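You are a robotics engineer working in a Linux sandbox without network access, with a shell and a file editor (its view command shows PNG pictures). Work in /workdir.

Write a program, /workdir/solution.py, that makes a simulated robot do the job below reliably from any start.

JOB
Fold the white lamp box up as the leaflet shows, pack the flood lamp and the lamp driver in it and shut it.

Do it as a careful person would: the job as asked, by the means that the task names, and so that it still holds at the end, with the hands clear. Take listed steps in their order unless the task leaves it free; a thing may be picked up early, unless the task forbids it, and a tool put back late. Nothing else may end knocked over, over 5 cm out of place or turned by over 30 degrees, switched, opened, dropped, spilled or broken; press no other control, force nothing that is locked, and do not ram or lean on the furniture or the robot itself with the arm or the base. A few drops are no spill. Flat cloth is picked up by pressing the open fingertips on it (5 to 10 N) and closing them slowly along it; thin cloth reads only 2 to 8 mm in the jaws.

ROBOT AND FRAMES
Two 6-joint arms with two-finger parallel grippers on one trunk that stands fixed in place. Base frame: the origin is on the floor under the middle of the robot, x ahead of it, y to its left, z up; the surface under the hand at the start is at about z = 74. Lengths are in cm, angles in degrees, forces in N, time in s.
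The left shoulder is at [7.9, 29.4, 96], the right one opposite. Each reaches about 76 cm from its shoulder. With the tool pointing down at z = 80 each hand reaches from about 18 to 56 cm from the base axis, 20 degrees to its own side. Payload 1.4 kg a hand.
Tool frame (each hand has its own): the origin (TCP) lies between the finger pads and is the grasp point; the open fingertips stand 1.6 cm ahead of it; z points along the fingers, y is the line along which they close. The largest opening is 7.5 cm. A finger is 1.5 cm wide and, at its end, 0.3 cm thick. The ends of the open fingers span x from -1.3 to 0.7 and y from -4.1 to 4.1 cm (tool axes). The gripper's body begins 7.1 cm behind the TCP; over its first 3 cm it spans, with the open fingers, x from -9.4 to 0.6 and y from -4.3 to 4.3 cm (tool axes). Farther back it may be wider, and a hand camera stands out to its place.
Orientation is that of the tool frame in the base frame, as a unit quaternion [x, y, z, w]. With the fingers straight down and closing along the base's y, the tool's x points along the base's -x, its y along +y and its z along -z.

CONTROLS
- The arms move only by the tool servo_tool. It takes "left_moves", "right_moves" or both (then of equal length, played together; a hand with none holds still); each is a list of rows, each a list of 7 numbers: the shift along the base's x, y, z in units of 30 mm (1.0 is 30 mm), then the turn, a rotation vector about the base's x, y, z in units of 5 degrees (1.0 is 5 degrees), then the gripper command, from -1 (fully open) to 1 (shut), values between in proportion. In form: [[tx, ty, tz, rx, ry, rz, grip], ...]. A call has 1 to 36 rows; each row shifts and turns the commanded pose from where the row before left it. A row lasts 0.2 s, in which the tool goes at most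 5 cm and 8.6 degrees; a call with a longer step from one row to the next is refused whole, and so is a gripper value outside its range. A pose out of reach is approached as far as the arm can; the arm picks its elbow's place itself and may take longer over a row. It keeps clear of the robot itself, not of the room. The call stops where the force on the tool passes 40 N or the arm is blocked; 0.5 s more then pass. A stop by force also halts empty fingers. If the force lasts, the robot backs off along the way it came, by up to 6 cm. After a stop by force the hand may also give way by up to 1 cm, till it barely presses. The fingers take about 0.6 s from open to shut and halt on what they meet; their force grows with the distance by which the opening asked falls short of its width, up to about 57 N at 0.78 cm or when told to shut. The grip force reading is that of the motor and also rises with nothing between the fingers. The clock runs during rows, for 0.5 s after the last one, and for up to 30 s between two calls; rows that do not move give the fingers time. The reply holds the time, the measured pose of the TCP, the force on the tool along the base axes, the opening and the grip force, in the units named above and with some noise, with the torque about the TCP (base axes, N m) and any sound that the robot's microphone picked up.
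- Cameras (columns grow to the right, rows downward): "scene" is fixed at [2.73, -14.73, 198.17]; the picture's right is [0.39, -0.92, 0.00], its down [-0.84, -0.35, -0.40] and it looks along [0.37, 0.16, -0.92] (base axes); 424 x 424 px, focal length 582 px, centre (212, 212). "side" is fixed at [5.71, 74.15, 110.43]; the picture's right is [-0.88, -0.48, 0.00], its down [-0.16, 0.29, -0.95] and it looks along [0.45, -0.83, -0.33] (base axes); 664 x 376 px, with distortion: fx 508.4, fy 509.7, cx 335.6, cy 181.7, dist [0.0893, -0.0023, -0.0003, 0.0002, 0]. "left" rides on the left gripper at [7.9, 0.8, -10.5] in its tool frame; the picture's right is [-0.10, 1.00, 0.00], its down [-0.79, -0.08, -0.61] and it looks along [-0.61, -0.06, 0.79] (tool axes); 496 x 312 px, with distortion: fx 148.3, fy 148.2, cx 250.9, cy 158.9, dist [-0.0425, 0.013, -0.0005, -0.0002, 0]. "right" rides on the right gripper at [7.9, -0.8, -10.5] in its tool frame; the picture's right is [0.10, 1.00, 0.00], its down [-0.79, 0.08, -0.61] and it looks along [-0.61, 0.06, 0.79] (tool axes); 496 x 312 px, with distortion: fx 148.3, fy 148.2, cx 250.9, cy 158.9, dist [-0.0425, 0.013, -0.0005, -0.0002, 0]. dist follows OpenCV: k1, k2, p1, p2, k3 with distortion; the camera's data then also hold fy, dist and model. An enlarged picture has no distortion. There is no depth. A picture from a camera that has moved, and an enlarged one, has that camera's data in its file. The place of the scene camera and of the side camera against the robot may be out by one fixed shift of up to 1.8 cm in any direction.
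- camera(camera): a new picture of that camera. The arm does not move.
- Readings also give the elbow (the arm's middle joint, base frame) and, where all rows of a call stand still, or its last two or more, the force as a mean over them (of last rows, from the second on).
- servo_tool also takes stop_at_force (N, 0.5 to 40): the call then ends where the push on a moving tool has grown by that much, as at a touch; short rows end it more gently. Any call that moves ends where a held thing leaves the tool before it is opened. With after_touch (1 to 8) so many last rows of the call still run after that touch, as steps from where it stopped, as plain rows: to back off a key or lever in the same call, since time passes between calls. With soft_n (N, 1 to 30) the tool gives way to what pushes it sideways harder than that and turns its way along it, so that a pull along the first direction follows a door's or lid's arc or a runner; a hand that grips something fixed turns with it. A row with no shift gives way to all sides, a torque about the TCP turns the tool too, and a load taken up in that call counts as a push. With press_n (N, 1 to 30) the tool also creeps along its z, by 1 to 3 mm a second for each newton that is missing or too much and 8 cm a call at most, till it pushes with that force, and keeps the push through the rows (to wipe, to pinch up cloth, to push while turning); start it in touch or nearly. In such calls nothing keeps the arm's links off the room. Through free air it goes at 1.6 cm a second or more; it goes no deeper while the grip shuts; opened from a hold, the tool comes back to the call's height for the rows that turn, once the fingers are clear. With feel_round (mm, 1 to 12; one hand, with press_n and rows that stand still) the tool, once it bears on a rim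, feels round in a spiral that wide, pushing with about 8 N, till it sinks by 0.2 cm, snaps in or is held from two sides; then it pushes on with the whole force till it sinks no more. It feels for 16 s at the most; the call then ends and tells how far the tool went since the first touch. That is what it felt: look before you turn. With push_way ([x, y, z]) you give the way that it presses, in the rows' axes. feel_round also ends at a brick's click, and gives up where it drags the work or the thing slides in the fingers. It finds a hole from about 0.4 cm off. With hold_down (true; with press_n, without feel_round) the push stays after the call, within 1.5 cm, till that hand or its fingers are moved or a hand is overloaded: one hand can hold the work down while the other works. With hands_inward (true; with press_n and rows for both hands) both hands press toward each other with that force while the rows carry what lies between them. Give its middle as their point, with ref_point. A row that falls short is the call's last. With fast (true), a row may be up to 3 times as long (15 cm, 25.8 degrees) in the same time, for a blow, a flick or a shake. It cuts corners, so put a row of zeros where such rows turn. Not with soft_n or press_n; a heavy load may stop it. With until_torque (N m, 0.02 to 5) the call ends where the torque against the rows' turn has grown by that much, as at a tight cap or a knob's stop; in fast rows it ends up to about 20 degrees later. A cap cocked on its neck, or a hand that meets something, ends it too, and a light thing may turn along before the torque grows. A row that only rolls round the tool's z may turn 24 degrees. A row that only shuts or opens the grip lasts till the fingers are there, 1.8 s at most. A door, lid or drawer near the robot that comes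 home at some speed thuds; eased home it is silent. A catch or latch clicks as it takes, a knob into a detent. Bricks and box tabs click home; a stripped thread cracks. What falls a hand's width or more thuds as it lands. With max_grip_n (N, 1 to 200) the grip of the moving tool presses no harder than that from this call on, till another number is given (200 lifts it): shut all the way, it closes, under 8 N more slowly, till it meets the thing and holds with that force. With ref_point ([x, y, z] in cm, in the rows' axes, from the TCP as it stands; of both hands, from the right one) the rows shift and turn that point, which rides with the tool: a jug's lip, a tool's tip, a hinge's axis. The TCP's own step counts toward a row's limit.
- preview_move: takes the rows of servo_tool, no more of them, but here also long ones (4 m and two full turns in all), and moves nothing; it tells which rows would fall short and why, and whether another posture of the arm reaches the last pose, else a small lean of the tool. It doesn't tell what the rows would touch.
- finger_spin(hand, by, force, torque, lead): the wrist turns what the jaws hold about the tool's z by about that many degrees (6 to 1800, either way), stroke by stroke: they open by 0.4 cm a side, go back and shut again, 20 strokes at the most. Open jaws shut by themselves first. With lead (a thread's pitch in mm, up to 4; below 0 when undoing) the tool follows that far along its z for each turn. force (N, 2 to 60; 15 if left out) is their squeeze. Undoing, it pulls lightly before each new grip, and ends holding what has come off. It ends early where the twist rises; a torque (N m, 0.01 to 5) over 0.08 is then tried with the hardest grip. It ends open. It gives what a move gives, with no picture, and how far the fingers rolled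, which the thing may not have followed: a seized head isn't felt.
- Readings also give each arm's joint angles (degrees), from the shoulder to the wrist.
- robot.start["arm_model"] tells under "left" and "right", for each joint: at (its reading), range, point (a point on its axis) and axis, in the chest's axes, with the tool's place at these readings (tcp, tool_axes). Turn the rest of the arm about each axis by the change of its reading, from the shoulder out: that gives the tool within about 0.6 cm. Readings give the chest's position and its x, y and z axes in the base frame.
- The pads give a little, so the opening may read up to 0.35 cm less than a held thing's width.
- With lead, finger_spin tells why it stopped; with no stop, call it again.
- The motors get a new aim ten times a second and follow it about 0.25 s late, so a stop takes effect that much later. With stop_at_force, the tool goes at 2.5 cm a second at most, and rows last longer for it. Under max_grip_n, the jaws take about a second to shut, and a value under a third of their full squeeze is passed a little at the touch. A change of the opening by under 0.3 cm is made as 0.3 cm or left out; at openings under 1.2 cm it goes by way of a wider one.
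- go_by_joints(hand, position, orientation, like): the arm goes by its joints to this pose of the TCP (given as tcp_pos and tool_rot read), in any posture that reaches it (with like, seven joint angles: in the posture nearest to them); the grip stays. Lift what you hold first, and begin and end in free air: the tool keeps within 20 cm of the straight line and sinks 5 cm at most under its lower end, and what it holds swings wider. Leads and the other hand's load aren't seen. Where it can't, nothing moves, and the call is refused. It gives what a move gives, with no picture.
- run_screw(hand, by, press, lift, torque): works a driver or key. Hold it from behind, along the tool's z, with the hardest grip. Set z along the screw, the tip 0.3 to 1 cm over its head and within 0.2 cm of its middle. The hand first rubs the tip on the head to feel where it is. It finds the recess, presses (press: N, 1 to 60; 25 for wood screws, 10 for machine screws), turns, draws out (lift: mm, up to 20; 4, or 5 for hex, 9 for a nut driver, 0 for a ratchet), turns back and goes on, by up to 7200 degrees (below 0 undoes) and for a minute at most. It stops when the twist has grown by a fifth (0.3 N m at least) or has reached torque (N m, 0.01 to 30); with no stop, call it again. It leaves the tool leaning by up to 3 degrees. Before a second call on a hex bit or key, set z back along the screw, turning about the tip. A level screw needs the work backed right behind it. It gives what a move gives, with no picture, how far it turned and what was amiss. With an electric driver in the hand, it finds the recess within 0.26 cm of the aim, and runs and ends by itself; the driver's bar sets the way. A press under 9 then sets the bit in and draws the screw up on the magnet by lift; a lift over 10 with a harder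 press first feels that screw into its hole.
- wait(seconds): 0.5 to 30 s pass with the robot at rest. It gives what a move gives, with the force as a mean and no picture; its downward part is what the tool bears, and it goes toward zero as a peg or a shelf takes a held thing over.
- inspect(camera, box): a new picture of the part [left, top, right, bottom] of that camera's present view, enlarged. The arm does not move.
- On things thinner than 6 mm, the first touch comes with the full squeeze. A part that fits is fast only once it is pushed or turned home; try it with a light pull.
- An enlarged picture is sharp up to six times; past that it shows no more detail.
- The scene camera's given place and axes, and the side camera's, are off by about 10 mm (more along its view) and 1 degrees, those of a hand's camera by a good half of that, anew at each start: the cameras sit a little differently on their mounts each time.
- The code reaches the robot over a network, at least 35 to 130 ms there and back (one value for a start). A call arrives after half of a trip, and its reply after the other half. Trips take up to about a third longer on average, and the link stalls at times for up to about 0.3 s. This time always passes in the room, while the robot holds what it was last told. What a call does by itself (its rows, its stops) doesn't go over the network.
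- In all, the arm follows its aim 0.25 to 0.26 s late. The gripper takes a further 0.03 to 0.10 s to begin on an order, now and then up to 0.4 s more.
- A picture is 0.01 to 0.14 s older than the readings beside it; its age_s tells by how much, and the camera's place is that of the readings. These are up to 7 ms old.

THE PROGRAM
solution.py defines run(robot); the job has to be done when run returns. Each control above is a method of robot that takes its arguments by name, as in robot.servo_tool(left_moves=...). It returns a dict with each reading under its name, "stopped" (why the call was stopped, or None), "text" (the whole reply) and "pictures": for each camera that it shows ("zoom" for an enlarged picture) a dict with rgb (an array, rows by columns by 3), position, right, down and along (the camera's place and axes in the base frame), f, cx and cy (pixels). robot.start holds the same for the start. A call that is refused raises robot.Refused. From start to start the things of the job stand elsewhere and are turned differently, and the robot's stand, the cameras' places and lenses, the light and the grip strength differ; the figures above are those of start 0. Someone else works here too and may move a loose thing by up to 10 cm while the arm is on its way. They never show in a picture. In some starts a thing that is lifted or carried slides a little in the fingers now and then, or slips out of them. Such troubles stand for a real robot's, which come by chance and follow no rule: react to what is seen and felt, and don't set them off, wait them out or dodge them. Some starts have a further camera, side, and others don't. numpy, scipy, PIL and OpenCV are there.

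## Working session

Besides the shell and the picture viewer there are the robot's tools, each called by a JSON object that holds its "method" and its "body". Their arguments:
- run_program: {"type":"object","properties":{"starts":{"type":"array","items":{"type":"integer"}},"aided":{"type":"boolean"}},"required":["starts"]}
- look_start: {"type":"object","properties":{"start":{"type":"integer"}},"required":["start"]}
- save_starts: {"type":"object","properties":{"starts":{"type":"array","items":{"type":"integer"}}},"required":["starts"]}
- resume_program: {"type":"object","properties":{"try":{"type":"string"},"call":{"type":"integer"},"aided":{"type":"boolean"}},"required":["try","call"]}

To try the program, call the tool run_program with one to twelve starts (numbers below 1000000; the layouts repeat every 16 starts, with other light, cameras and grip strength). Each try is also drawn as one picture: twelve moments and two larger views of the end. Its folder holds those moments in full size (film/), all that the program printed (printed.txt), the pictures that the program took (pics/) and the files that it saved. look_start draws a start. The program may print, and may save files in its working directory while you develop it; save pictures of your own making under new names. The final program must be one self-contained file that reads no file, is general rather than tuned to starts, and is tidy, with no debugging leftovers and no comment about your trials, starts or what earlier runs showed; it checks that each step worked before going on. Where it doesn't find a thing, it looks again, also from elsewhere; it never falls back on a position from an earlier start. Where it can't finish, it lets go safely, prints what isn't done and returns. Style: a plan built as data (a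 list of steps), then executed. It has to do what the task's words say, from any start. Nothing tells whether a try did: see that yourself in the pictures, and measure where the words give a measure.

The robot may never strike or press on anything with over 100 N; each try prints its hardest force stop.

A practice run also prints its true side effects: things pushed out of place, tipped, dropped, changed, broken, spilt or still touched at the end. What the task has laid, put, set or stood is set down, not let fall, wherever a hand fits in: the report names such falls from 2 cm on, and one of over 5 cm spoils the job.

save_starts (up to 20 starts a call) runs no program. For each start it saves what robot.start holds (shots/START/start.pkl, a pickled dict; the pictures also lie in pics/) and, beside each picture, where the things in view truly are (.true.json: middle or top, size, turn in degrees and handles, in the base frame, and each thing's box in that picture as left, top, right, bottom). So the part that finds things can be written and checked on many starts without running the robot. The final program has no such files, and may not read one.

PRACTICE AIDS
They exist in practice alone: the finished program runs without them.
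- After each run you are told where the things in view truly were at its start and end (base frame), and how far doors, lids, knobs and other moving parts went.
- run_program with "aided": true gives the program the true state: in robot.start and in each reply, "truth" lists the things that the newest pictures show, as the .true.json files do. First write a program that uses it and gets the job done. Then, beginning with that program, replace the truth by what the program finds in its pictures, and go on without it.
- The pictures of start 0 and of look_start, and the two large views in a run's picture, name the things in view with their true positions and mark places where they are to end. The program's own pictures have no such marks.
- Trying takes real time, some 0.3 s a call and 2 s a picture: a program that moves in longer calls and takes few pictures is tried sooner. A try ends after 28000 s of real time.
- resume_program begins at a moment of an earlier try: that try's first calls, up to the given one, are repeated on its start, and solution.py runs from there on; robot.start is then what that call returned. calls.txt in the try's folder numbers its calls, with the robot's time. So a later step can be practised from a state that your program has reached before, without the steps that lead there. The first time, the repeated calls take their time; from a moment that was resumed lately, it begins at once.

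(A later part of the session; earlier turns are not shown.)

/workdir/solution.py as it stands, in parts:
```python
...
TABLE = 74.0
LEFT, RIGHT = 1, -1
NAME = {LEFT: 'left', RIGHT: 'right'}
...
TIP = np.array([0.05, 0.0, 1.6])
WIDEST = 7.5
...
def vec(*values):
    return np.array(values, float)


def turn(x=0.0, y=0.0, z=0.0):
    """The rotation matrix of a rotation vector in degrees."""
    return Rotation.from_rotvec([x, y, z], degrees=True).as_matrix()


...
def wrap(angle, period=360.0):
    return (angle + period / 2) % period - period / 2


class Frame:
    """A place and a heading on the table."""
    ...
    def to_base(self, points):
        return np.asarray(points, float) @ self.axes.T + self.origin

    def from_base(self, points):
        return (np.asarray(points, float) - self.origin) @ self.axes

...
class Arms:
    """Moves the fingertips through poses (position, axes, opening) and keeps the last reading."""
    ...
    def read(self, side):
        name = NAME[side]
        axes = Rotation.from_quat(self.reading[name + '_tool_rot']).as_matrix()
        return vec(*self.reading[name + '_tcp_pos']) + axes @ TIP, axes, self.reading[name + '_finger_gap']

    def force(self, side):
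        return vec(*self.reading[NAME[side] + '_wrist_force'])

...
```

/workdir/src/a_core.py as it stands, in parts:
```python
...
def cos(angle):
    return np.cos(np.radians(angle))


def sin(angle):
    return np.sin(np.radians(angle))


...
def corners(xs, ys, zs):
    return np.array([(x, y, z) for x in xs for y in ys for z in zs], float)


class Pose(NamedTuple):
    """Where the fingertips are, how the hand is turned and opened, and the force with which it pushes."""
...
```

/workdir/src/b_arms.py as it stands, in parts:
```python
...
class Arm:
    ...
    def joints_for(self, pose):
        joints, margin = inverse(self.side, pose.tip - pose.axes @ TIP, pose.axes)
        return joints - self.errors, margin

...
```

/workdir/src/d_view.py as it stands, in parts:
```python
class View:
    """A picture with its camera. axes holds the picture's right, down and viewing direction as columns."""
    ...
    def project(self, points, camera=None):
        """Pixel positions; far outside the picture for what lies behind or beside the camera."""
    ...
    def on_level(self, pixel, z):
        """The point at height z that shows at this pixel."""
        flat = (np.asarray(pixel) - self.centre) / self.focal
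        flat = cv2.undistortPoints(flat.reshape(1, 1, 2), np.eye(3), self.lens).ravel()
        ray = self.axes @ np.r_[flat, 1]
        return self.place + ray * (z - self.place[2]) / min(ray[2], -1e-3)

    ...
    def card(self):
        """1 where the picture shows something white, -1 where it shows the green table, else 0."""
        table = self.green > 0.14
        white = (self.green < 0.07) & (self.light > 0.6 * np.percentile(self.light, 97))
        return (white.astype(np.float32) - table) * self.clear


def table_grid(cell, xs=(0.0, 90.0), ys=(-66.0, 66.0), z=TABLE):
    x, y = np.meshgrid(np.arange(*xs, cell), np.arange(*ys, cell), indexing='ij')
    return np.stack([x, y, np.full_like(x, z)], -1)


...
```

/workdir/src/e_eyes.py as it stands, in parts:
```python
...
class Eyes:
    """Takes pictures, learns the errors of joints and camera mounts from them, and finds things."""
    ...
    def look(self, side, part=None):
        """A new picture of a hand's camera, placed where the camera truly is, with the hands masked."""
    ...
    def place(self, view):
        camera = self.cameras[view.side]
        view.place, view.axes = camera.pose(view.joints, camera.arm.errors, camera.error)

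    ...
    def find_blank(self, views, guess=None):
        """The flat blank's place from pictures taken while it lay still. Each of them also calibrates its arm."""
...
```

```bash
cd /workdir && cat > src/f_job.py <<'EOF'
class Table:
    """What the pictures have shown of the table: where it is bare, and where its near edge runs."""

    def __init__(self, views, blank):
        self.grid = table_grid(1.0)
        bare = np.zeros(self.grid.shape[:2], bool)
        for view in views:
            bare |= view.read(view.card(), view.project(self.grid)) < -0.9
        bare = cv2.morphologyEx(np.uint8(bare), cv2.MORPH_OPEN, np.ones((2, 2)), anchor=(0, 0)) | self.covered([blank], 1.5)
        self.bare = cv2.morphologyEx(bare, cv2.MORPH_CLOSE, np.ones((11, 11)))
        self.edge = float(np.median(np.argmax(self.bare[:, 36:96], axis=0)))
        self.room = cv2.distanceTransform(self.bare, cv2.DIST_L2, 5)
        ahead = self.bare | (self.grid[..., 0] < self.edge + 8) | (np.abs(self.grid[..., 1]) > 40)
        self.room_ahead = cv2.distanceTransform(np.uint8(ahead), cv2.DIST_L2, 5)

    def cells(self, points):
        return (np.asarray(points)[..., 1::-1] - self.grid[0, 0, 1::-1]).astype(np.float32)

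    def covered(self, frames, margin):
        """The cells that the flat blank covers, or nearly, in any of these places."""
        outside = np.ones(self.grid.shape[:2], np.uint8)
        for frame in frames:
            for panel in PANELS.values():
                cv2.fillPoly(outside, [np.int32(self.cells(frame.to_base(np.c_[panel[3], np.zeros(len(panel[3]))])).round())], 0)
        return np.uint8(cv2.distanceTransform(outside, cv2.DIST_L2, 5) <= margin)

    def clearance(self, frame):
        return View.read(self.room_ahead + 1, self.cells(frame.to_base(OUTLINE)) + 0.5).min() - 1

    def backed_off(self, frame, clearance):
        """The frame, drawn toward the robot till the flat blank is that far from whatever stands behind it."""
        for back in np.arange(0, 20, 0.25):
            drawn = Frame(frame.x - back, frame.y, frame.yaw)
            if self.clearance(drawn) >= clearance:
                return drawn
        return frame

    def route(self, start, goal):
        """Places of the blank on its way to the goal."""
        first, last, spin = start.to_base(MIDDLE), goal.to_base(MIDDLE), wrap(goal.yaw - start.yaw)
        count = int(max(abs(spin) / 5, np.linalg.norm(last - first) / 2)) + 1
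        route = [start]
        for k in range(1, count + 1):
            yaw = start.yaw + spin * k / count
            frame = Frame(*(first + (last - first) * k / count - turn(z=yaw) @ MIDDLE)[:2], yaw)
            route.append(self.backed_off(frame, min(2.5, self.clearance(start) + 0.5 * k)))
        return route


BASE = Frame()
LEANS = [(0, 12), (-12, 15), (12, 15), (-24, 20), (-34, 28), (-42, 36)]


class Job:
    """The robot's skills and what it knows of the box."""

    def __init__(self, robot):
        self.robot, self.arms = robot, Arms(robot)
        self.eyes = Eyes(robot, self.arms)
        self.box, self.table, self.items = None, None, {}

    def go(self, ways, frame=None, **pace):
        """Moves the hands through poses, given as such or as the arguments of Frame.pose."""
        frame = frame or self.box
        return self.arms.move({side: [pose if isinstance(pose, Pose) else frame.pose(side, *pose) for pose in way]
                               for side, way in ways.items()}, **pace)

    def both(self, way, frame=None, **pace):
        return self.go({side: way for side in NAME}, frame, **pace)

    def lean_for(self, side, tips):
        """The most upright way of holding the hand in which it reaches all these points of the base frame."""
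        def ease(lean):
            poses = [BASE.pose(side, x, side * y, z - TABLE, 0, *lean) for x, y, z in tips]
            return min(min(self.arms[side].joints_for(pose)[1], 8, (pose.tip - pose.axes @ (TIP + FLANGE))[0] - 16) for pose in poses)
        return max(LEANS, key=ease)

    def survey(self):
        self.both([(32, 17, 20, 0, -5, 5, WIDEST)], BASE, step=4.5)
        views = [self.eyes.look(side) for side in NAME]
        blank = self.eyes.find_blank(views)
        middle = blank.to_base(MIDDLE)
        spot = Frame(np.clip(middle[0], 30, 40), np.clip(middle[1], -9, 9))
        for pose in ((-1, 13, 13, -50, 0, 22), (0, 13, 13, 20, -12, 35), (2, 16, 14, 0, -32, 5)):
            self.both([(*pose, WIDEST)], spot, step=4.5)
            views += [self.eyes.look(side) for side in NAME]
        self.box = self.eyes.find_blank(views[2:], blank)
        for view in views:
            self.eyes.place(view)
        self.table, self.views = Table(views, self.box), views

    def drag(self, route):
        """Two fingertips press on the blank and take it along the route."""
        across = turn(z=-(route[0].yaw + route[-1].yaw) / 2) @ vec(0, 10.5, 0)
        ways = {}
        for side in NAME:
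            tips = np.array([frame.to_base(vec(2, 0, CARD) + side * across) for frame in route])
            axes = BASE.pose(side, 0, 0, 0, 0, *self.lean_for(side, tips)).axes
            pulls = np.gradient(tips, axis=0)
            pulls *= 2.5 / np.maximum(np.linalg.norm(pulls, axis=1, keepdims=True), 0.5)
            ways[side] = [Pose(tip, axes, 0, pull - [0, 0, 7]) for tip, pull in zip(tips, pulls)]

        def raised(index, height):
            return {side: [Pose(way[index].tip + [0, 0, height], way[index].axes)] for side, way in ways.items()}
        self.go({side: [self.arms[side].aim._replace(gap=0)] + raised(0, 5)[side] + raised(0, 1.5)[side] for side in NAME})
        self.go({side: [Pose(way[0].tip, way[0].axes), way[0]._replace(push=vec(0, 0, -7))] for side, way in ways.items()}, step=0.8)
        self.go({side: way + [way[-1]] + [way[-1]._replace(push=vec(0, 0, -7))] for side, way in ways.items()}, step=2.5)
        self.go({side: raised(-1, 0)[side] + raised(-1, 5)[side] for side in NAME})

    def look_at_blank(self, guess):
        spot = Frame(*guess.to_base(MIDDLE)[:2])
        spot = Frame(np.clip(spot.x, 30, 40), np.clip(spot.y, -9, 9))
        self.both([(1, 13, 12, 0, -8, 15, WIDEST)], spot, step=4.5)
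        self.box = self.eyes.find_blank([self.eyes.look(side) for side in NAME], guess)

    def place_blank(self, goal):
        for _ in range(7):
            spin = wrap(goal.yaw - self.box.yaw)
            if abs(spin) < 5 and abs(goal.x - self.box.x) < 1.5 and abs(goal.y - self.box.y) < 2.5:
                return
            route = self.table.route(self.box, goal)
            route = route[:1 + int(np.ceil((len(route) - 1) / max(np.ceil(abs(spin) / 66), 1)))]
            self.drag(route)
            self.look_at_blank(route[-1])
EOF
cat > dev/build.py <<'EOF'
"""python dev/build.py [experiment] : solution.py = src parts (+ dev tools + experiment)"""
import sys, glob
parts = sorted(glob.glob('/workdir/src/*.py'))
if len(sys.argv) > 1: parts = [p for p in parts if 'z_run' not in p] + ['/workdir/dev/tools.py', f'/workdir/dev/{sys.argv[1]}.py']
open('/workdir/solution.py', 'w').write('\n\n\n'.join(open(p).read().strip('\n') for p in parts) + '\n')
compile(open('/workdir/solution.py').read(), 'solution.py', 'exec')
EOF
cat > dev/tools.py <<'EOF'
import os, pickle, re, time
np.set_printoptions(precision=1, suppress=True, linewidth=220)
START = int(re.findall(r'start(\d+)', os.getcwd())[-1]) if 'start' in os.getcwd() else 0
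def short(n): return ''.join(w[0] for w in n.split()) if ' ' in n else n
TRUE = {'front wall': 'front', 'back wall': 'back', 'lid': 'lid', 'tuck flap': 'tuck'}
for _n in NAME.values(): TRUE.update({f'{_n} {a}': f'{_n} {b}' for a, b in (('front ear',) * 2, ('back ear',) * 2, ('lid wing', 'wing'), ('outer wall', 'outer'), ('wall top', 'top'), ('inner wall', 'inner'))})
class Spy:
    """passes calls on, keeps the truth and a log"""
    def __init__(s, robot):
        s.r, s.start, s.Refused, s.T, s.log, s.n = robot, robot.start, robot.Refused, {}, open('log.txt', 'w'), 0; s.note(robot.start); s.clock = 0
    def note(s, r):
        t = r.get('truth') or []
        for x in (t['things'] if isinstance(t, dict) else t): s.T[x['name']] = x
        s.clock = r.get('clock', getattr(s, 'clock', 0))
    def __getattr__(s, name):
        def call(**k):
            r = getattr(s.r, name)(**k); s.note(r); s.n += 1
            odd = [l for l in r['text'].split('\n') if l and not l.startswith(('left', 'right', 'chest', 'clock', 'stops so far', 'truth'))]
            if odd and name == 'servo_tool': s.say('  TEXT', ' | '.join(odd)[:260])
            return r
        return call
    def say(s, *a): print(f'{s.n}:{s.clock:.0f}s', *a, file=s.log, flush=True)
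    def box(s):
        b = s.T.get('white lamp box'); return b and Frame(*b['centre'][:2], wrap(b['yaw'] + 90))
    def angles(s): return {v: s.T['white lamp box ' + k]['now'] for k, v in TRUE.items() if 'white lamp box ' + k in s.T}
    def state(s):
        b = s.box(); return '' if not b else f"box {b.x:.1f} {b.y:.1f} {b.yaw:.0f} t{s.T['white lamp box']['tilt']} " + ' '.join(f'{short(k)}={v:.0f}' for k, v in s.angles().items() if abs(v) > .9)
def fr(f): return 'None' if f is None else f'({f.x:.1f},{f.y:.1f},{f.yaw:.1f})'
def watch(job):
    """log every move"""
    move = job.arms.move
    def logged(ways, **k):
        ok = move(ways, **k); F = job.box or BASE
        job.robot.say(' ', *[f"{NAME[s][0]}{F.from_base(job.arms[s].pose().tip)}e{job.arms[s].pose().tip - job.arms[s].aim.tip}F{job.arms[s].force.round().astype(int)}" for s in ways], job.robot.state()); return ok
    job.arms.move = logged
def keep(view, tag, job):
    d = {k: v for k, v in vars(view).items() if k in ('place', 'axes', 'focal', 'centre', 'lens', 'side', 'joints')}
    pickle.dump(dict(view=d, rgb=view.rgb.astype(np.uint8), clear=view.clear.astype(np.uint8), truth=dict(job.robot.T), box=job.box and (job.box.x, job.box.y, job.box.yaw), angles=dict(getattr(job, 'angles', {}))), open(f'v_{job.robot.n:03d}_{tag}.pkl', 'wb'))
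EOF
cat > dev/e11.py <<'EOF'
def run(robot):
    robot = Spy(robot); job = Job(robot); watch(job); job.survey(); say = robot.say
    say('blank', fr(job.box), 'true', fr(robot.box()), 'edge', job.table.edge, 'clear', job.table.clearance(job.box), len(job.eyes.sightings))
    cv2.imwrite('map.png', cv2.resize(job.table.bare[::-1, ::-1] * 200, None, fx=3, fy=3))
    for v in job.views: keep(v, 'survey', job)
    for side, name in ((LEFT, LAMP), (RIGHT, DRIVER)):
        t = robot.T[name]; F = Frame(*t['centre'][:2], wrap(t['yaw'] + side * 30, 180 if name == DRIVER else 90) - side * 30)
        job.go({side: [(0, 0, 10, 0, -25, 0, 7.5)], -side: [BASE.pose(-side, 30, 25, 15, gap=7.5)]}, F)
        v = job.eyes.look(side); c = v.project(F.to_base([0, 0, 1])); keep(v, 'item', job)
        keep(job.eyes.look(side, [int(c[0] - 60), int(max(c[1] - 45, 0)), int(c[0] + 60), int(c[1] + 45)]), 'itemzoom', job)
    goal = job.table.backed_off(Frame(31, 0, 0), 2.5); say('goal', fr(goal))
    job.place_blank(goal); say('blank', fr(job.box), 'true', fr(robot.box()), len(job.eyes.sightings))
EOF
python dev/build.py e11
```

```text
(no output)
```

{"method": "run_program", "body": {"starts": [1,4,14], "aided": true}}

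```text
start 1: the program ran to its end; ended at 88 s after 67 calls; force stops 2, the hardest at 40 N; side effects: none; picture: runs/016_start1/film.png
truly, at the start (base frame, cm): white lamp box middle [42.6, -12.1, 74.1], turned -43.0 degrees; flood lamp middle [54.2, 28.6, 75.2], turned 172.0 degrees; white lamp box inside top [42.9, -11.8, 74.2], turned -43.0 degrees; lamp driver middle [54.9, -35.1, 74.9], turned -62.0 degrees; white lamp box front wall middle [37.0, -18.1, 74.1], turned to 0.0 degrees (shut 90.0, open 0.0); red lead middle [37.9, 66.9, 74.3]; red plug middle [47.2, 64.6, 74.6], turned -90.0 degrees; white lamp box right front ear middle [44.8, -25.2, 74.1], turned to -0.0 degrees (shut 90.0, open 0.0); white lamp box left front ear middle [29.4, -10.7, 74.1], turned to -0.0 degrees (shut 90.0, open 0.0); red plug middle [47.2, 69.3, 74.6], turned -90.0 degrees; white lamp box right outer wall middle [51.1, -20.2, 74.1], turned to -0.0 degrees (shut 90.0, open 0.0); white lamp box right wall top middle [53.6, -22.5, 74.1], turned to -0.0 degrees (shut 90.0, open 0.0); white lamp box left outer wall middle [34.1, -4.1, 74.1], turned to -0.0 degrees (shut 90.0, open 0.0); white lamp box right inner wall middle [55.9, -24.7, 74.1], turned to -0.0 degrees (shut 90.0, open 0.0); white lamp box left wall top middle [31.7, -1.8, 74.1], turned to -0.0 degrees (shut 90.0, open 0.0); white lamp box back wall middle [48.3, -6.2, 74.1], turned to -0.0 degrees (shut 90.0, open 0.0)
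truly, at the end (base frame, cm): white lamp box middle [33.6, -4.7, 74.1], turned -67.0 degrees; flood lamp middle [54.2, 28.6, 75.2], turned 172.0 degrees; white lamp box inside top [33.9, -4.5, 74.2], turned -67.0 degrees; lamp driver middle [54.9, -35.1, 74.9], turned -62.0 degrees; white lamp box right outer wall middle [38.1, -15.4, 74.1], turned to 0.0 degrees (shut 90.0, open 0.0); white lamp box left back ear middle [36.9, 8.2, 74.1], turned to -0.0 degrees (shut 90.0, open 0.0); white lamp box right wall top middle [39.4, -18.5, 74.1], turned to 0.5 degrees (shut 90.0, open 0.0); white lamp box right front ear middle [30.3, -17.5, 74.1], turned to 0.9 degrees (shut 90.0, open 0.0); white lamp box left wall top middle [27.7, 9.2, 74.1], turned to 0.9 degrees (shut 90.0, open 0.0); white lamp box left inner wall middle [26.5, 12.2, 74.1], turned to -0.1 degrees (shut 90.0, open 0.0); white lamp box right inner wall middle [40.6, -21.5, 74.1], turned to -0.1 degrees (shut 90.0, open 0.0); white lamp box left lid wing middle [44.7, 11.0, 74.1], turned to 0.5 degrees (shut 90.0, open 0.0); white lamp box right back ear middle [45.1, -11.3, 74.1], turned to 0.5 degrees (shut 90.0, open 0.0); white lamp box left outer wall middle [29.0, 6.1, 74.1], turned to -0.0 degrees (shut 90.0, open 0.0); white lamp box front wall middle [26.0, -7.8, 74.1], turned to 0.2 degrees (shut 90.0, open 0.0); white lamp box back wall middle [41.1, -1.5, 74.1], turned to 0.1 degrees (shut 90.0, open 0.0)
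truly, parts that move: white lamp box front wall turns from 90 (shut) to 0 (open) degrees: 0 at the start, 0 to 0.3 on the way, 0.2 at the end; white lamp box right front ear turns from 90 (shut) to 0 (open) degrees: -0 at the start, -0 to 1 on the way, 0.9 at the end; white lamp box left front ear turns from 90 (shut) to 0 (open) degrees: -0 at the start, -0 to 1.1 on the way, 0.7 at the end; white lamp box right outer wall turns from 90 (shut) to 0 (open) degrees: -0 at the start, -0 to 0.2 on the way, 0 at the end; white lamp box right wall top turns from 90 (shut) to 0 (open) degrees: -0 at the start, -0 to 0.8 on the way, 0.5 at the end; white lamp box left outer wall turns from 90 (shut) to 0 (open) degrees: -0 at the start, -0.1 to 0.2 on the way, -0 at the end; white lamp box right inner wall turns from 90 (shut) to 0 (open) degrees: -0 at the start, -0.1 to -0 on the way, -0.1 at the end; white lamp box left wall top turns from 90 (shut) to 0 (open) degrees: -0 at the start, -0 to 0.9 on the way, 0.9 at the end

start 4: the program ran to its end; ended at 91 s after 67 calls; force stops 0; side effects: none; picture: runs/016_start4/film.png
truly, at the start (base frame, cm): white lamp box middle [48.8, -4.7, 74.1], turned 88.0 degrees; flood lamp middle [42.3, 21.8, 75.2], turned -126.0 degrees; white lamp box inside top [48.4, -4.7, 74.2], turned 88.0 degrees; lamp driver middle [29.7, -39.1, 74.9], turned -69.0 degrees; white lamp box right lid wing middle [32.9, 6.0, 74.1], turned to 0.0 degrees (shut 90.0, open 0.0); white lamp box tuck flap middle [24.8, -3.7, 74.1], turned to -0.0 degrees (shut 90.0, open 0.0); white lamp box lid middle [32.5, -4.1, 74.1], turned to -0.0 degrees (shut 90.0, open 0.0); white lamp box left lid wing middle [32.0, -14.1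, 74.1], turned to 0.0 degrees (shut 90.0, open 0.0); white lamp box right back ear middle [41.2, 6.2, 74.1], turned to 0.0 degrees (shut 90.0, open 0.0); white lamp box left back ear middle [40.3, -15.0, 74.1], turned to 0.0 degrees (shut 90.0, open 0.0); white lamp box back wall middle [40.6, -4.4, 74.1], turned to -0.0 degrees (shut 90.0, open 0.0); white lamp box left outer wall middle [48.3, -16.4, 74.1], turned to -0.0 degrees (shut 90.0, open 0.0); white lamp box left wall top middle [48.2, -19.8, 74.1], turned to -0.0 degrees (shut 90.0, open 0.0); white lamp box right outer wall middle [49.3, 6.9, 74.1], turned to -0.0 degrees (shut 90.0, open 0.0); white lamp box left inner wall middle [48.0, -23.0, 74.1], turned to -0.0 degrees (shut 90.0, open 0.0); white lamp box right wall top middle [49.5, 10.3, 74.1], turned to -0.0 degrees (shut 90.0, open 0.0)
truly, at the end (base frame, cm): white lamp box middle [35.1, -7.7, 74.1], turned 67.0 degrees; flood lamp middle [42.3, 21.8, 75.2], turned -126.0 degrees; white lamp box inside top [34.7, -7.6, 74.2], turned 67.0 degrees; lamp driver middle [29.7, -39.1, 74.9], turned -69.0 degrees; white lamp box left outer wall middle [30.5, -18.5, 74.1], turned to 0.0 degrees (shut 90.0, open 0.0); white lamp box left wall top middle [29.2, -21.6, 74.1], turned to 1.2 degrees (shut 90.0, open 0.0); white lamp box left front ear middle [38.4, -20.6, 74.1], turned to 0.3 degrees (shut 90.0, open 0.0); white lamp box right back ear middle [31.8, 5.1, 74.1], turned to 0.1 degrees (shut 90.0, open 0.0); white lamp box left inner wall middle [28.0, -24.6, 74.2], turned to 0.3 degrees (shut 90.0, open 0.0); white lamp box left back ear middle [23.6, -14.3, 74.1], turned to 0.4 degrees (shut 90.0, open 0.0); white lamp box right wall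 top middle [40.9, 6.1, 74.1], turned to 0.2 degrees (shut 90.0, open 0.0); white lamp box right inner wall middle [42.2, 9.1, 74.1], turned to 0.1 degrees (shut 90.0, open 0.0); white lamp box right outer wall middle [39.6, 3.0, 74.1], turned to -0.0 degrees (shut 90.0, open 0.0); white lamp box front wall middle [42.6, -10.9, 74.1], turned to 0.1 degrees (shut 90.0, open 0.0); white lamp box right lid wing middle [23.9, 7.9, 74.1], turned to 0.0 degrees (shut 90.0, open 0.0); white lamp box back wall middle [27.5, -4.5, 74.1], turned to 0.0 degrees (shut 90.0, open 0.0)
truly, parts that move: white lamp box right lid wing turns from 90 (shut) to 0 (open) degrees: 0 at the start, 0 to 0 on the way, 0 at the end; white lamp box tuck flap turns from 90 (shut) to 0 (open) degrees: -0 at the start, -0 to -0 on the way, -0 at the end; white lamp box lid turns from 90 (shut) to 0 (open) degrees: -0 at the start, -0.1 to 0.1 on the way, 0 at the end; white lamp box left lid wing turns from 90 (shut) to 0 (open) degrees: 0 at the start, 0 to 0.3 on the way, 0.3 at the end; white lamp box right back ear turns from 90 (shut) to 0 (open) degrees: 0 at the start, 0 to 0.1 on the way, 0.1 at the end; white lamp box left back ear turns from 90 (shut) to 0 (open) degrees: 0 at the start, 0 to 0.4 on the way, 0.4 at the end; white lamp box back wall turns from 90 (shut) to 0 (open) degrees: -0 at the start, -0.2 to -0 on the way, 0 at the end; white lamp box left outer wall turns from 90 (shut) to 0 (open) degrees: -0 at the start, -0 to 0.1 on the way, 0 at the end

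start 14: the program ran to its end; ended at 76 s after 67 calls; force stops 1, the hardest at 40 N; side effects: none; picture: runs/016_start14/film.png
truly, at the start (base frame, cm): white lamp box middle [36.7, -0.6, 74.1], turned -124.0 degrees; flood lamp middle [47.8, 21.9, 75.2], turned 70.0 degrees; white lamp box inside top [37.0, -0.8, 74.2], turned -124.0 degrees; lamp driver middle [35.5, -28.2, 74.9], turned 165.0 degrees; white lamp box right back ear middle [37.5, -13.9, 74.1], turned to 0.0 degrees (shut 90.0, open 0.0); white lamp box right inner wall middle [26.5, -15.8, 74.1], turned to -0.0 degrees (shut 90.0, open 0.0); white lamp box right wall top middle [28.3, -13.1, 74.1], turned to -0.0 degrees (shut 90.0, open 0.0); white lamp box right outer wall middle [30.2, -10.3, 74.1], turned to -0.0 degrees (shut 90.0, open 0.0); white lamp box right lid wing middle [44.7, -18.1, 74.1], turned to 0.0 degrees (shut 90.0, open 0.0); white lamp box back wall middle [43.5, -5.2, 74.1], turned to -0.0 degrees (shut 90.0, open 0.0); white lamp box right front ear middle [24.1, -4.9, 74.1], turned to -0.0 degrees (shut 90.0, open 0.0); white lamp box lid middle [50.2, -9.7, 74.1], turned to -0.0 degrees (shut 90.0, open 0.0); white lamp box tuck flap middle [56.7, -14.0, 74.1], turned to -0.0 degrees (shut 90.0, open 0.0); white lamp box front wall middle [29.9, 3.9, 74.1], turned to 0.0 degrees (shut 90.0, open 0.0); red lead middle [32.9, 66.9, 74.3]; red plug middle [42.2, 64.6, 74.6], turned -90.0 degrees
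truly, at the end (base frame, cm): white lamp box middle [32.8, 0.0, 74.1], turned -104.0 degrees; flood lamp middle [47.8, 21.9, 75.2], turned 70.0 degrees; white lamp box inside top [33.2, -0.1, 74.2], turned -104.0 degrees; lamp driver middle [35.5, -28.2, 74.9], turned 165.0 degrees; white lamp box left wall top middle [36.4, 14.6, 74.1], turned to 0.8 degrees (shut 90.0, open 0.0); white lamp box left outer wall middle [35.6, 11.4, 74.1], turned to -0.0 degrees (shut 90.0, open 0.0); white lamp box right back ear middle [38.1, -12.2, 74.1], turned to 0.2 degrees (shut 90.0, open 0.0); white lamp box left inner wall middle [37.1, 17.8, 74.2], turned to 0.1 degrees (shut 90.0, open 0.0); white lamp box right outer wall middle [30.0, -11.4, 74.1], turned to -0.0 degrees (shut 90.0, open 0.0); white lamp box right wall top middle [29.2, -14.6, 74.1], turned to 0.4 degrees (shut 90.0, open 0.0); white lamp box left back ear middle [43.1, 8.4, 74.1], turned to 0.2 degrees (shut 90.0, open 0.0); white lamp box right inner wall middle [28.4, -17.8, 74.1], turned to -0.0 degrees (shut 90.0, open 0.0); white lamp box left front ear middle [27.5, 12.2, 74.1], turned to 0.1 degrees (shut 90.0, open 0.0); white lamp box right lid wing middle [46.3, -13.7, 74.1], turned to 0.1 degrees (shut 90.0, open 0.0); white lamp box back wall middle [40.8, -1.9, 74.1], turned to 0.0 degrees (shut 90.0, open 0.0); white lamp box right front ear middle [22.5, -8.3, 74.1], turned to 0.2 degrees (shut 90.0, open 0.0)
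truly, parts that move: white lamp box right back ear turns from 90 (shut) to 0 (open) degrees: 0 at the start, 0 to 0.2 on the way, 0.2 at the end; white lamp box right inner wall turns from 90 (shut) to 0 (open) degrees: -0 at the start, -0 to -0 on the way, -0 at the end; white lamp box right wall top turns from 90 (shut) to 0 (open) degrees: -0 at the start, -0 to 0.4 on the way, 0.4 at the end; white lamp box right outer wall turns from 90 (shut) to 0 (open) degrees: -0 at the start, -0 to -0 on the way, -0 at the end; white lamp box right lid wing turns from 90 (shut) to 0 (open) degrees: 0 at the start, 0 to 0.1 on the way, 0.1 at the end; white lamp box back wall turns from 90 (shut) to 0 (open) degrees: -0 at the start, -0 to -0 on the way, 0 at the end; white lamp box right front ear turns from 90 (shut) to 0 (open) degrees: -0 at the start, -0 to 0.2 on the way, 0.2 at the end; white lamp box lid turns from 90 (shut) to 0 (open) degrees: -0 at the start, -0 to -0 on the way, -0 at the end
```

```bash
cd /workdir && head -36 runs/016_start14/log.txt | cut -c1-210; grep -h "TEXT\|blank\|goal" runs/016_start{1,4}/log.txt | cut -c1-250
```

```text
1:2s   l[31.9 16.8 19.9]e[-0.1 -0.2 -0.1]F[0 0 0] r[ 32.1 -16.9  19.9]e[ 0.1  0.1 -0.1]F[ 2  1 -1] box 36.7 -0.6 -34 t0 
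4:6s   l[39.   8.6 13. ]e[-0.   0.1  0. ]F[-1  1 -1] r[ 38.8 -17.6  12.9]e[-0.2 -0.1 -0.1]F[-2  0  0] box 36.7 -0.6 -34 t0 
7:8s   l[39.7  8.5 12.6]e[-0.3  0.  -0.4]F[2 0 0] r[ 39.7 -17.6  12.6]e[-0.3 -0.  -0.4]F[ 2  0 -1] box 36.7 -0.6 -34 t0 
10:11s   l[41.8 11.2 13.7]e[-0.2 -0.3 -0.3]F[ 2 -1  0] r[ 41.9 -20.5  13.8]e[-0.1  0.1 -0.2]F[2 1 0] box 36.7 -0.6 -34 t0 
12:11s blank (36.7,-0.2,-32.4) true (36.7,-0.6,-34.0) edge 21.0 clear 3.625 7
13:13s   l[-2.7 24.5 10. ]e[-0.2  0.  -0. ]F[-2  1  0] r[  7.5 -24.3  14.7]e[ 0.   0.2 -0.3]F[-2 -1  0] box 36.7 -0.6 -34 t0 
16:15s   r[ 13.8 -24.3   9.9]e[-0.2  0.1 -0.1]F[1 0 0] l[-19.3  17.7  14.9]e[-0.1  0.1 -0.1]F[2 0 1] box 36.7 -0.6 -34 t0 
18:15s goal (31.0,0.0,0.0)
19:18s   l[-1.2 10.   1.7]e[-0.2  0.1  0. ]F[-1 -1 -1] r[  4.6 -10.4   1.7]e[-0.5 -0.1  0. ]F[ 0 -1  0] box 36.7 -0.6 -34 t0 
20:19s   l[-1.2 10.3 -0.4]e[-0.1  0.3 -0.6]F[ 0 -1  6] r[  5.  -10.1   0. ]e[ 0.1 -0.  -0.1]F[0 1 7] box 36.7 -0.6 -34 t0 
21:22s   l[-10.4   5.9  -0.1]e[ 1.   0.2 -0.3]F[0 0 5] r[ 4.9 -9.6  0. ]e[-0.2 -0.9 -0.1]F[ 1 -1  9] box 35.6 -0.3 -28 t0 
22:23s   l[-10.7   5.3   5.1]e[ 0.4 -0.1 -0.1]F[-1  0  0] r[ 5.  -8.4  5.1]e[ 0.5  0.  -0. ]F[0 0 0] box 35.6 -0.3 -28 t0 
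23:24s   l[-6.7 11.4 11.8]e[ 0.2 -0.  -0.2]F[1 1 0] r[  7.1 -10.5  12.1]e[0.1 0.1 0.1]F[1 0 0] box 35.6 -0.3 -28 t0 
26:28s   l[-0.8 10.   1.7]e[-0.4 -0.   0. ]F[0 0 1] r[  3.8 -10.7   1.5]e[-0.8 -0.2 -0.1]F[-1  0  0] box 35.6 -0.3 -28 t0 
27:29s   l[-0.7 10.4 -0.4]e[-0.1  0.3 -0.6]F[ 0 -1  6] r[  4.4 -10.3  -0.1]e[-0.1 -0.1 -0.2]F[1 0 8] box 35.6 -0.3 -28 t0 lt=1
28:31s   l[-8.5  7.2 -0.2]e[ 0.7  0.3 -0.3]F[-1  0  3] r[  4.5 -10.   -0.1]e[-0.4 -0.6 -0.2]F[0 1 8] box 34.5 -0.1 -22 t0 
29:33s   l[-8.5  6.9  5.1]e[ 0.5 -0.  -0. ]F[ 1  1 -2] r[ 4.9 -9.   5.2]e[0.4 0.2 0. ]F[1 0 0] box 34.5 -0.1 -22 t0 
30:34s   l[-4.6 12.1 11.8]e[-0.   0.1 -0.2]F[ 1  0 -1] r[  7.2 -11.1  12. ]e[-0.   0.1  0. ]F[1 1 1] box 34.5 -0.1 -22 t0 
33:37s   l[ 0.  10.2  1.8]e[-0.1 -0.1  0.1]F[0 1 1] r[  3.6 -10.5   1.4]e[-0.4 -0.1 -0.3]F[0 0 0] box 34.5 -0.1 -22 t0 
34:39s   TEXT stopped in row 3 (left hand): the force on the tool passed its limit at 40 N (the readings are from after the stop); the commanded pose is now the measured one
34:39s   l[ 0.1 10.3 -0.2]e[0. 0. 0.]F[1 0 1] r[  4.  -10.3  -0.1]e[0. 0. 0.]F[ 1 -1  4] box 34.5 -0.1 -22 t0 
35:41s   l[-5.1  9.3 -0.1]e[ 2.1  0.5 -0.3]F[0 0 5] r[  4.1 -10.3  -0.1]e[-0.3 -0.5 -0.3]F[0 0 8] box 34.1 0.0 -20 t0 
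36:42s   l[-6.6  8.4  4.9]e[ 0.3  0.2 -0.2]F[0 1 0] r[ 4.5 -9.6  5.1]e[ 0.4  0.1 -0.1]F[ 0 -1  0] box 34.1 0.0 -20 t0 
37:43s   l[-2.5 13.  11.6]e[-0.1  0.3 -0.4]F[0 0 0] r[  7.  -11.6  12. ]e[-0.1 -0.  -0. ]F[0 0 1] box 34.1 0.0 -20 t0 
40:46s   l[-0.3 10.5  1.5]e[-0.5  0.3 -0.1]F[0 0 0] r[  3.1 -11.    1.5]e[-0.8 -0.4 -0.1]F[ 0  0 -1] box 34.1 0.0 -20 t0 
41:48s   l[-0.1 10.8 -0.5]e[-0.3  0.6 -0.6]F[0 0 7] r[  3.7 -10.7  -0.2]e[-0.1 -0.3 -0.3]F[0 0 9] box 34.1 0.0 -20 t0 
42:49s   l[-4.7  9.4 -0.2]e[ 1.4  0.4 -0.4]F[1 0 6] r[  3.8 -10.7  -0.2]e[-0.3 -0.6 -0.3]F[-1  1  7] box 33.5 0.0 -17 t0 
43:51s   l[-5.6  8.8  4.9]e[ 0.3  0.2 -0.2]F[0 0 0] r[ 4.3 -9.8  5.2]e[0.4 0.1 0.1]F[ 0  0 -1] box 33.5 0.0 -17 t0 
44:52s   l[-1.4 13.1 11.6]e[-0.   0.3 -0.4]F[ 0  0 -1] r[  6.8 -11.7  11.9]e[-0.2  0.2 -0.1]F[-1  1 -1] box 33.5 0.0 -17 t0 
47:54s   l[ 0.2 10.5  1.6]e[-0.3  0.2 -0. ]F[0 1 0] r[  3.  -10.9   1.6]e[-0.6 -0.4 -0.1]F[ 0 -1  0] box 33.5 0.0 -17 t0 
48:56s   l[ 0.2 10.8 -0.4]e[-0.2  0.5 -0.6]F[-1 -1  6] r[  3.6 -10.8  -0.2]e[ 0.  -0.4 -0.3]F[-1  0  7] box 33.5 0.0 -17 t0 
49:58s   l[-3.5  9.8 -0.2]e[ 1.2  0.4 -0.4]F[ 0 -1  6] r[  3.6 -10.7  -0.2]e[-0.3 -0.5 -0.3]F[0 0 6] box 33.2 0.0 -16 t0 
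50:59s   l[-4.2  9.4  5. ]e[ 0.4  0.2 -0.2]F[ 0  0 -1] r[ 4.1 -9.8  5.2]e[0.5 0.2 0.1]F[0 0 0] box 33.2 0.0 -16 t0 
51:60s   l[-0.2 13.2 11.6]e[-0.1  0.2 -0.4]F[0 0 0] r[  6.8 -11.9  11.8]e[-0.1  0.2 -0.2]F[0 0 0] box 33.2 0.0 -16 t0 
54:63s   l[ 0.2 10.5  1.5]e[-0.5  0.2 -0.1]F[ 0  1 -1] r[  2.8 -10.8   1.4]e[-0.6 -0.3 -0.2]F[-1  0  1] box 33.2 0.0 -16 t0 
55:64s   l[ 0.5 10.8 -0.4]e[-0.1  0.4 -0.6]F[-1  0  6] r[  3.3 -10.7  -0.2]e[-0.1 -0.3 -0.4]F[ 0  0 10] box 33.2 0.0 -16 t0 
12:10s blank (43.5,-12.5,46.1) true (42.6,-12.1,47.0) edge 27.0 clear 1.625 8
18:17s goal (31.0,0.0,0.0)
42:55s   TEXT stopped in row 10 (right hand): the force on the tool passed its limit at 40 N (the readings are from after the stop); the commanded pose is now the measured one
48:63s   TEXT stopped in row 3 (right hand): the force on the tool passed its limit at 40 N (the readings are from after the stop); the commanded pose is now the measured one
67:87s blank (34.6,-4.7,22.5) true (33.6,-4.7,23.0) 22
12:10s blank (48.7,-4.3,178.1) true (48.8,-4.7,178.0) edge 17.0 clear 2.03125 8
18:16s goal (31.0,0.0,0.0)
67:90s blank (34.9,-7.3,157.4) true (35.1,-7.7,157.0) 22
```

```bash
cd /workdir
cat > dev/vw.py <<'EOF'
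import pickle,time,glob,sys
for p in sorted(glob.glob('/workdir/src/*.py')): exec(open(p).read())
np.set_printoptions(precision=2, suppress=True, linewidth=200)
def load(f):
    d=pickle.load(open(f,'rb')); v=d['view']; A=v['axes']
    V=View(dict(rgb=d['rgb'],position=v['place'],right=A[:,0],down=A[:,1],along=A[:,2],f=v['focal'][0],fy=v['focal'][1],cx=v['centre'][0],cy=v['centre'][1],dist=v['lens'])); V.clear=d['clear'].astype(np.float32); V.side=v.get('side'); V.d=d; return V
def sheet(ims,cols=3,w=None,out='/workdir/pics/m.png'):
    ims=[np.uint8(np.clip(i,0,255)) for i in ims]
    if w: ims=[cv2.resize(i,(w,int(i.shape[0]*w/i.shape[1])),interpolation=cv2.INTER_AREA) for i in ims]
    H=max(i.shape[0] for i in ims); W=max(i.shape[1] for i in ims); M=np.zeros((H*-(-len(ims)//cols),W*cols,3),np.uint8)
    for k,i in enumerate(ims): M[k//cols*H:k//cols*H+i.shape[0],k%cols*W:k%cols*W+i.shape[1]]=i if i.ndim==3 else i[...,None]
    cv2.imwrite(out,M[...,::-1])
EOF
python - <<'EOF'
exec(open('/workdir/dev/vw.py').read())
ims=[]
for s in (1,4,14): ims.append(cv2.imread(f'/workdir/runs/016_start{s}/map.png'))
for k in (0,1):
    for s in (1,4,14): ims.append(load(sorted(glob.glob(f'/workdir/runs/016_start{s}/v_*itemzoom.pkl'))[k]).rgb*1.3)
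print(ims[-1].shape); sheet(ims,3,420)
EOF
```

```text
(312, 496, 3)
```

View /workdir/pics/m.png

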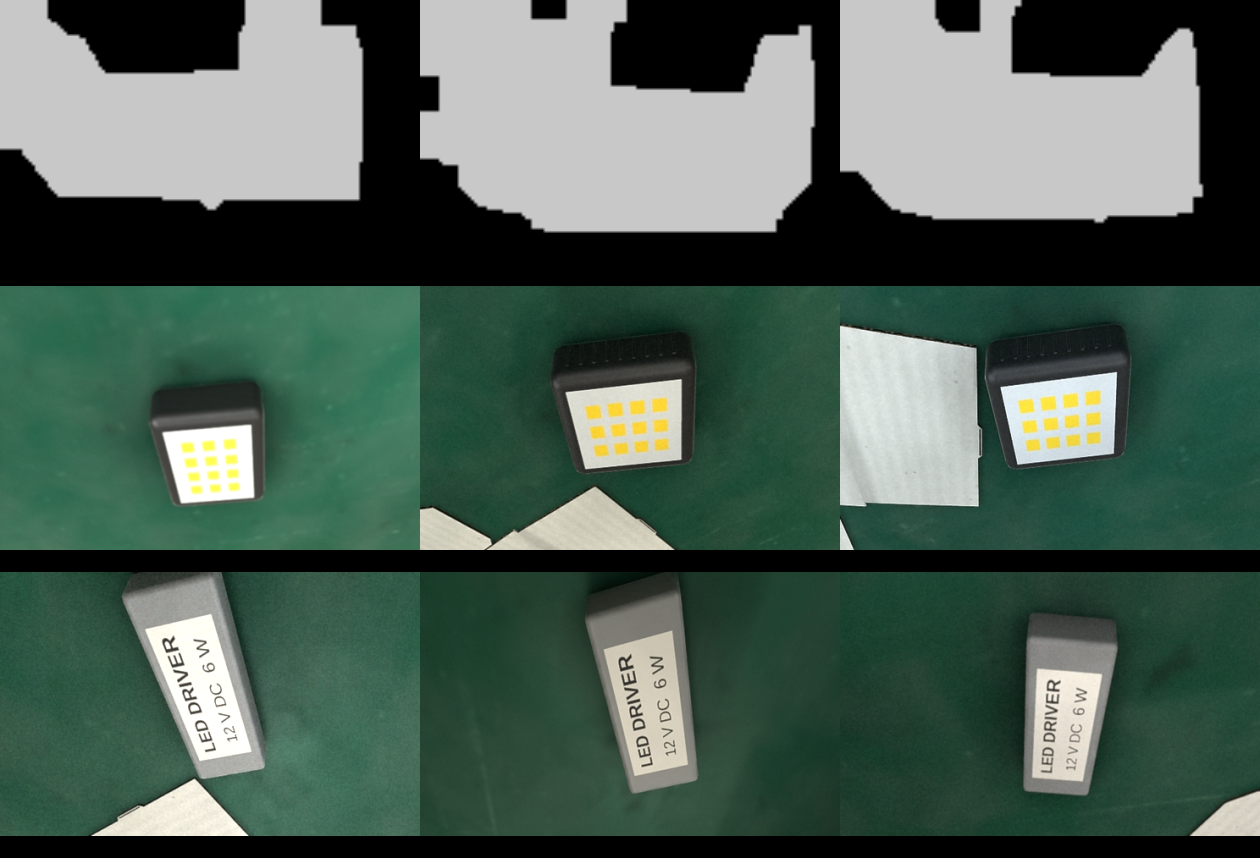

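```bash
cd /workdir && python - <<'EOF'
exec(open('/workdir/dev/vw.py').read())
for k,name in ((0,LAMP),(1,DRIVER)):
  for s in (1,4,14):
    v=load(sorted(glob.glob(f'/workdir/runs/016_start{s}/v_*itemzoom.pkl'))[k]); t=v.d['truth'][name]
    white=np.percentile(v.light,99); solid=np.uint8((v.green<.11)&(v.light<.75*white)); solid=cv2.morphologyEx(solid,cv2.MORPH_OPEN,np.ones((3,3)))
    C=max(cv2.findContours(solid,cv2.RETR_EXTERNAL,cv2.CHAIN_APPROX_SIMPLE)[0],key=cv2.contourArea)[:,0]+.5; reach=(C@COMPASS.T).max(0)+.5
    def mis(p):
        F=Frame(*p[:3]); P=F.to_base(corners((-.5,.5),(-.5,.5),(0,1))*(vec(p[3],p[4],SIZE[name][2])-2*p[5])+[0,0,p[5]]); sc=v.focal[0]/((P.mean(0)-v.place)@v.axes[:,2])
        return ((v.project(P)@COMPASS.T).max(0)-reach)/sc+p[5]
    r=least_squares(mis,[*t['centre'][:2],t['yaw'],*SIZE[name][:2],.2]); print(name,s,r.x[:3]-[*t['centre'][:2],t['yaw']],r.x[3:],np.sqrt(np.mean(r.fun**2)).round(3), v.focal)
EOF
```

```text
flood lamp 1 [ 1.12 -0.47 -0.57] [5.42 4.89 0.52] 0.025 [497. 497.]
flood lamp 4 [-0.54  0.38  3.39] [5.54 4.77 0.64] 0.072 [497.5 497.5]
flood lamp 14 [-0.77  0.58 -2.47] [5.62 4.7  0.66] 0.119 [497.5 497.5]
lamp driver 1 [ 0.48 -0.62 -1.46] [7.58 3.65 0.83] 0.119 [490. 490.]
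lamp driver 4 [-0.72 -0.35  0.38] [7.08 3.2  0.32] 0.02 [490.4 490.4]
lamp driver 14 [0.62 0.35 1.09] [6.9  3.2  0.17] 0.017 [493.9 493.9]
```

```bash
cd /workdir && cat > src/d_witems.py <<'EOF'
LAMP, DRIVER = 'flood lamp', 'lamp driver'
SIZE = {LAMP: vec(5.6, 5.0, 2.4), DRIVER: vec(7.0, 3.2, 1.8)}
ROUNDING = {LAMP: 0.55, DRIVER: 0.25}
COMPASS = np.array([(cos(a), sin(a)) for a in range(0, 360, 15)])


class Item(NamedTuple):
    """The lamp or the driver as seen: its place, its size along that frame's axes, and how badly that fits."""
    frame: Frame
    size: np.ndarray
    misfit: float


def fit_item(view, name, size, reach, middle, scale):
    """Fits a rounded block to a silhouette, given by how far it reaches in each direction of the picture."""
    core = corners((-0.5, 0.5), (-0.5, 0.5), (0, 1)) * (size - 2 * ROUNDING[name]) + [0, 0, ROUNDING[name]]

    def misfit(values):
        return ((view.project(Frame(*values).to_base(core)) @ COMPASS.T).max(axis=0) - reach) / scale + ROUNDING[name]
    result = min((least_squares(misfit, [*middle[:2], yaw], x_scale=[1, 1, 15], max_nfev=12) for yaw in (0, 60, 120)),
                 key=lambda fit: fit.cost)
    return Item(Frame(*result.x), size, float(np.sqrt(np.mean(result.fun ** 2))))


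def find_items(view):
    """The lamp and the driver, by name, as far as this picture shows them."""
    white = np.percentile(view.light, 99)
    solid = (view.green < 0.11) & (view.light < 0.7 * white) | (view.clear == 0)
    grain = np.ones((1 + 2 * int(view.focal[0] / 300),) * 2, np.uint8)
    found = {}
    for contour in cv2.findContours(cv2.morphologyEx(np.uint8(solid), cv2.MORPH_OPEN, grain), cv2.RETR_LIST, cv2.CHAIN_APPROX_NONE)[0]:
        pixels = contour[:, 0] + 0.5
        reach = (pixels @ COMPASS.T).max(axis=0) + 0.3
        middle = view.on_level((pixels.min(axis=0) + pixels.max(axis=0)) / 2, TABLE + 1)
        scale = view.focal[0] / ((middle - view.place) @ view.axes[:, 2])
        if not (4 < (reach[:12] + reach[12:]).max() / scale < 16 and 8 < middle[0] < 70 and -64 < middle[1] < 54) \
                or cv2.contourArea(contour, True) > 0 or view.read(view.clear, pixels).min() < 0.7 \
                or pixels.min() < 1 or np.any(pixels.max(axis=0) > np.array(view.light.shape[::-1]) - 1):
            continue
        name, item = min(((name, fit_item(view, name, SIZE[name], reach, middle, scale)) for name in SIZE), key=lambda fit: fit[1].misfit)
        if item.misfit < (found[name].misfit if name in found else 0.2 + 0.5 / scale):
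            found[name] = item
    return found
EOF
cat > /tmp/i1.py <<'EOF'
exec(open('/workdir/dev/vw.py').read())
import json
class Stub:
    def camera(s,camera): return s.start
def show(tag,v,T):
    print(tag,*[f"| {n[:5]} {i.misfit:.2f} {vec(i.frame.x,i.frame.y)-T[n]['centre'][:2]} {wrap(i.frame.yaw-T[n]['yaw'],90 if n==LAMP else 180):.0f}" for n,i in find_items(v).items()])
for st in range(16):
    r=Stub(); r.start=pickle.load(open(f'/workdir/shots/{st}/start.pkl','rb')); a=Arms(r); E=Eyes(r,a); T={}
    for c in r.start['pictures']:
        for t in json.load(open(f'/workdir/shots/{st}/pics/000_{c}.true.json'))['things']: T[t['name']]=t
    V=[E.look(s) for s in NAME]; b=E.find_blank(V)
    for v in V: show((st,v.side),v,T)
for f in sorted(glob.glob('/workdir/runs/016_start14/v_*'))+sorted(glob.glob('/workdir/runs/016_start1/v_*')): v=load(f); show(f[-22:],v,v.d['truth'])
EOF
python /tmp/i1.py
```

```text
(0, 1) | lamp  0.06 [-0.67  0.39] -1 | flood 0.25 [-0.2   0.23] -1
(0, -1) | flood 0.22 [-0.41  0.56] 1
(1, 1)
(1, -1) | flood 0.26 [1.67 0.19] -3
(2, 1) | lamp  0.11 [-0.55  0.54] -1 | flood 0.26 [0.82 0.69] -0
(2, -1) | flood 0.18 [0.53 0.67] 0
(3, 1) | flood 0.20 [0.33 0.53] 4
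(3, -1) | lamp  0.09 [1.35 0.51] 0 | flood 0.09 [0.02 0.33] 4
(4, 1) | flood 0.32 [-0.67  0.35] -0 | lamp  0.09 [1.42 0.59] 3
(4, -1) | flood 0.32 [-0.77  0.59] -2 | lamp  0.10 [1.43 0.19] 3
(5, 1)
(5, -1) | lamp  0.07 [2.56 1.67] 3 | flood 0.16 [-0.74  1.23] -1
(6, 1)
(6, -1)
(7, 1) | flood 0.18 [ 0.37 -1.71] -0
(7, -1) | flood 0.25 [ 0.47 -0.02] 1 | lamp  0.12 [0.12 0.  ] 0
(8, 1)
(8, -1) | flood 0.34 [1.45 0.08] -7
(9, 1) | flood 0.17 [-0.8   0.09] 3
(9, -1)
(10, 1) | flood 0.18 [0.76 0.23] -0
(10, -1)
(11, 1) | lamp  0.12 [1.24 0.24] 2 | flood 0.21 [-0.91 -0.75] 1
(11, -1) | lamp  0.07 [1.29 0.01] 3
(12, 1) | lamp  0.08 [0.55 0.03] 2 | flood 0.14 [-0.47 -0.4 ] 2
(12, -1) | lamp  0.07 [ 0.61 -0.12] 2
(13, 1)
(13, -1) | flood 0.15 [0.81 0.47] -6
(14, 1)
(14, -1) | lamp  0.06 [-0.38  0.3 ] 2
(15, 1) | flood 0.32 [ 1.32 -0.7 ] -1
(15, -1)
art14/v_012_survey.pkl
start14/v_014_item.pkl
t14/v_015_itemzoom.pkl | flood 0.20 [-0.64  0.52] -3
start14/v_017_item.pkl | lamp  0.03 [0.89 0.33] 1
t14/v_018_itemzoom.pkl | lamp  0.02 [0.61 0.35] 1
tart1/v_012_survey.pkl | flood 0.21 [ 1.33 -0.09] 1 | lamp  0.06 [ 0.86 -0.27] 0
_start1/v_014_item.pkl | flood 0.21 [ 1.35 -0.53] -1
rt1/v_015_itemzoom.pkl | flood 0.07 [ 1.16 -0.48] -1
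_start1/v_017_item.pkl
rt1/v_018_itemzoom.pkl
```

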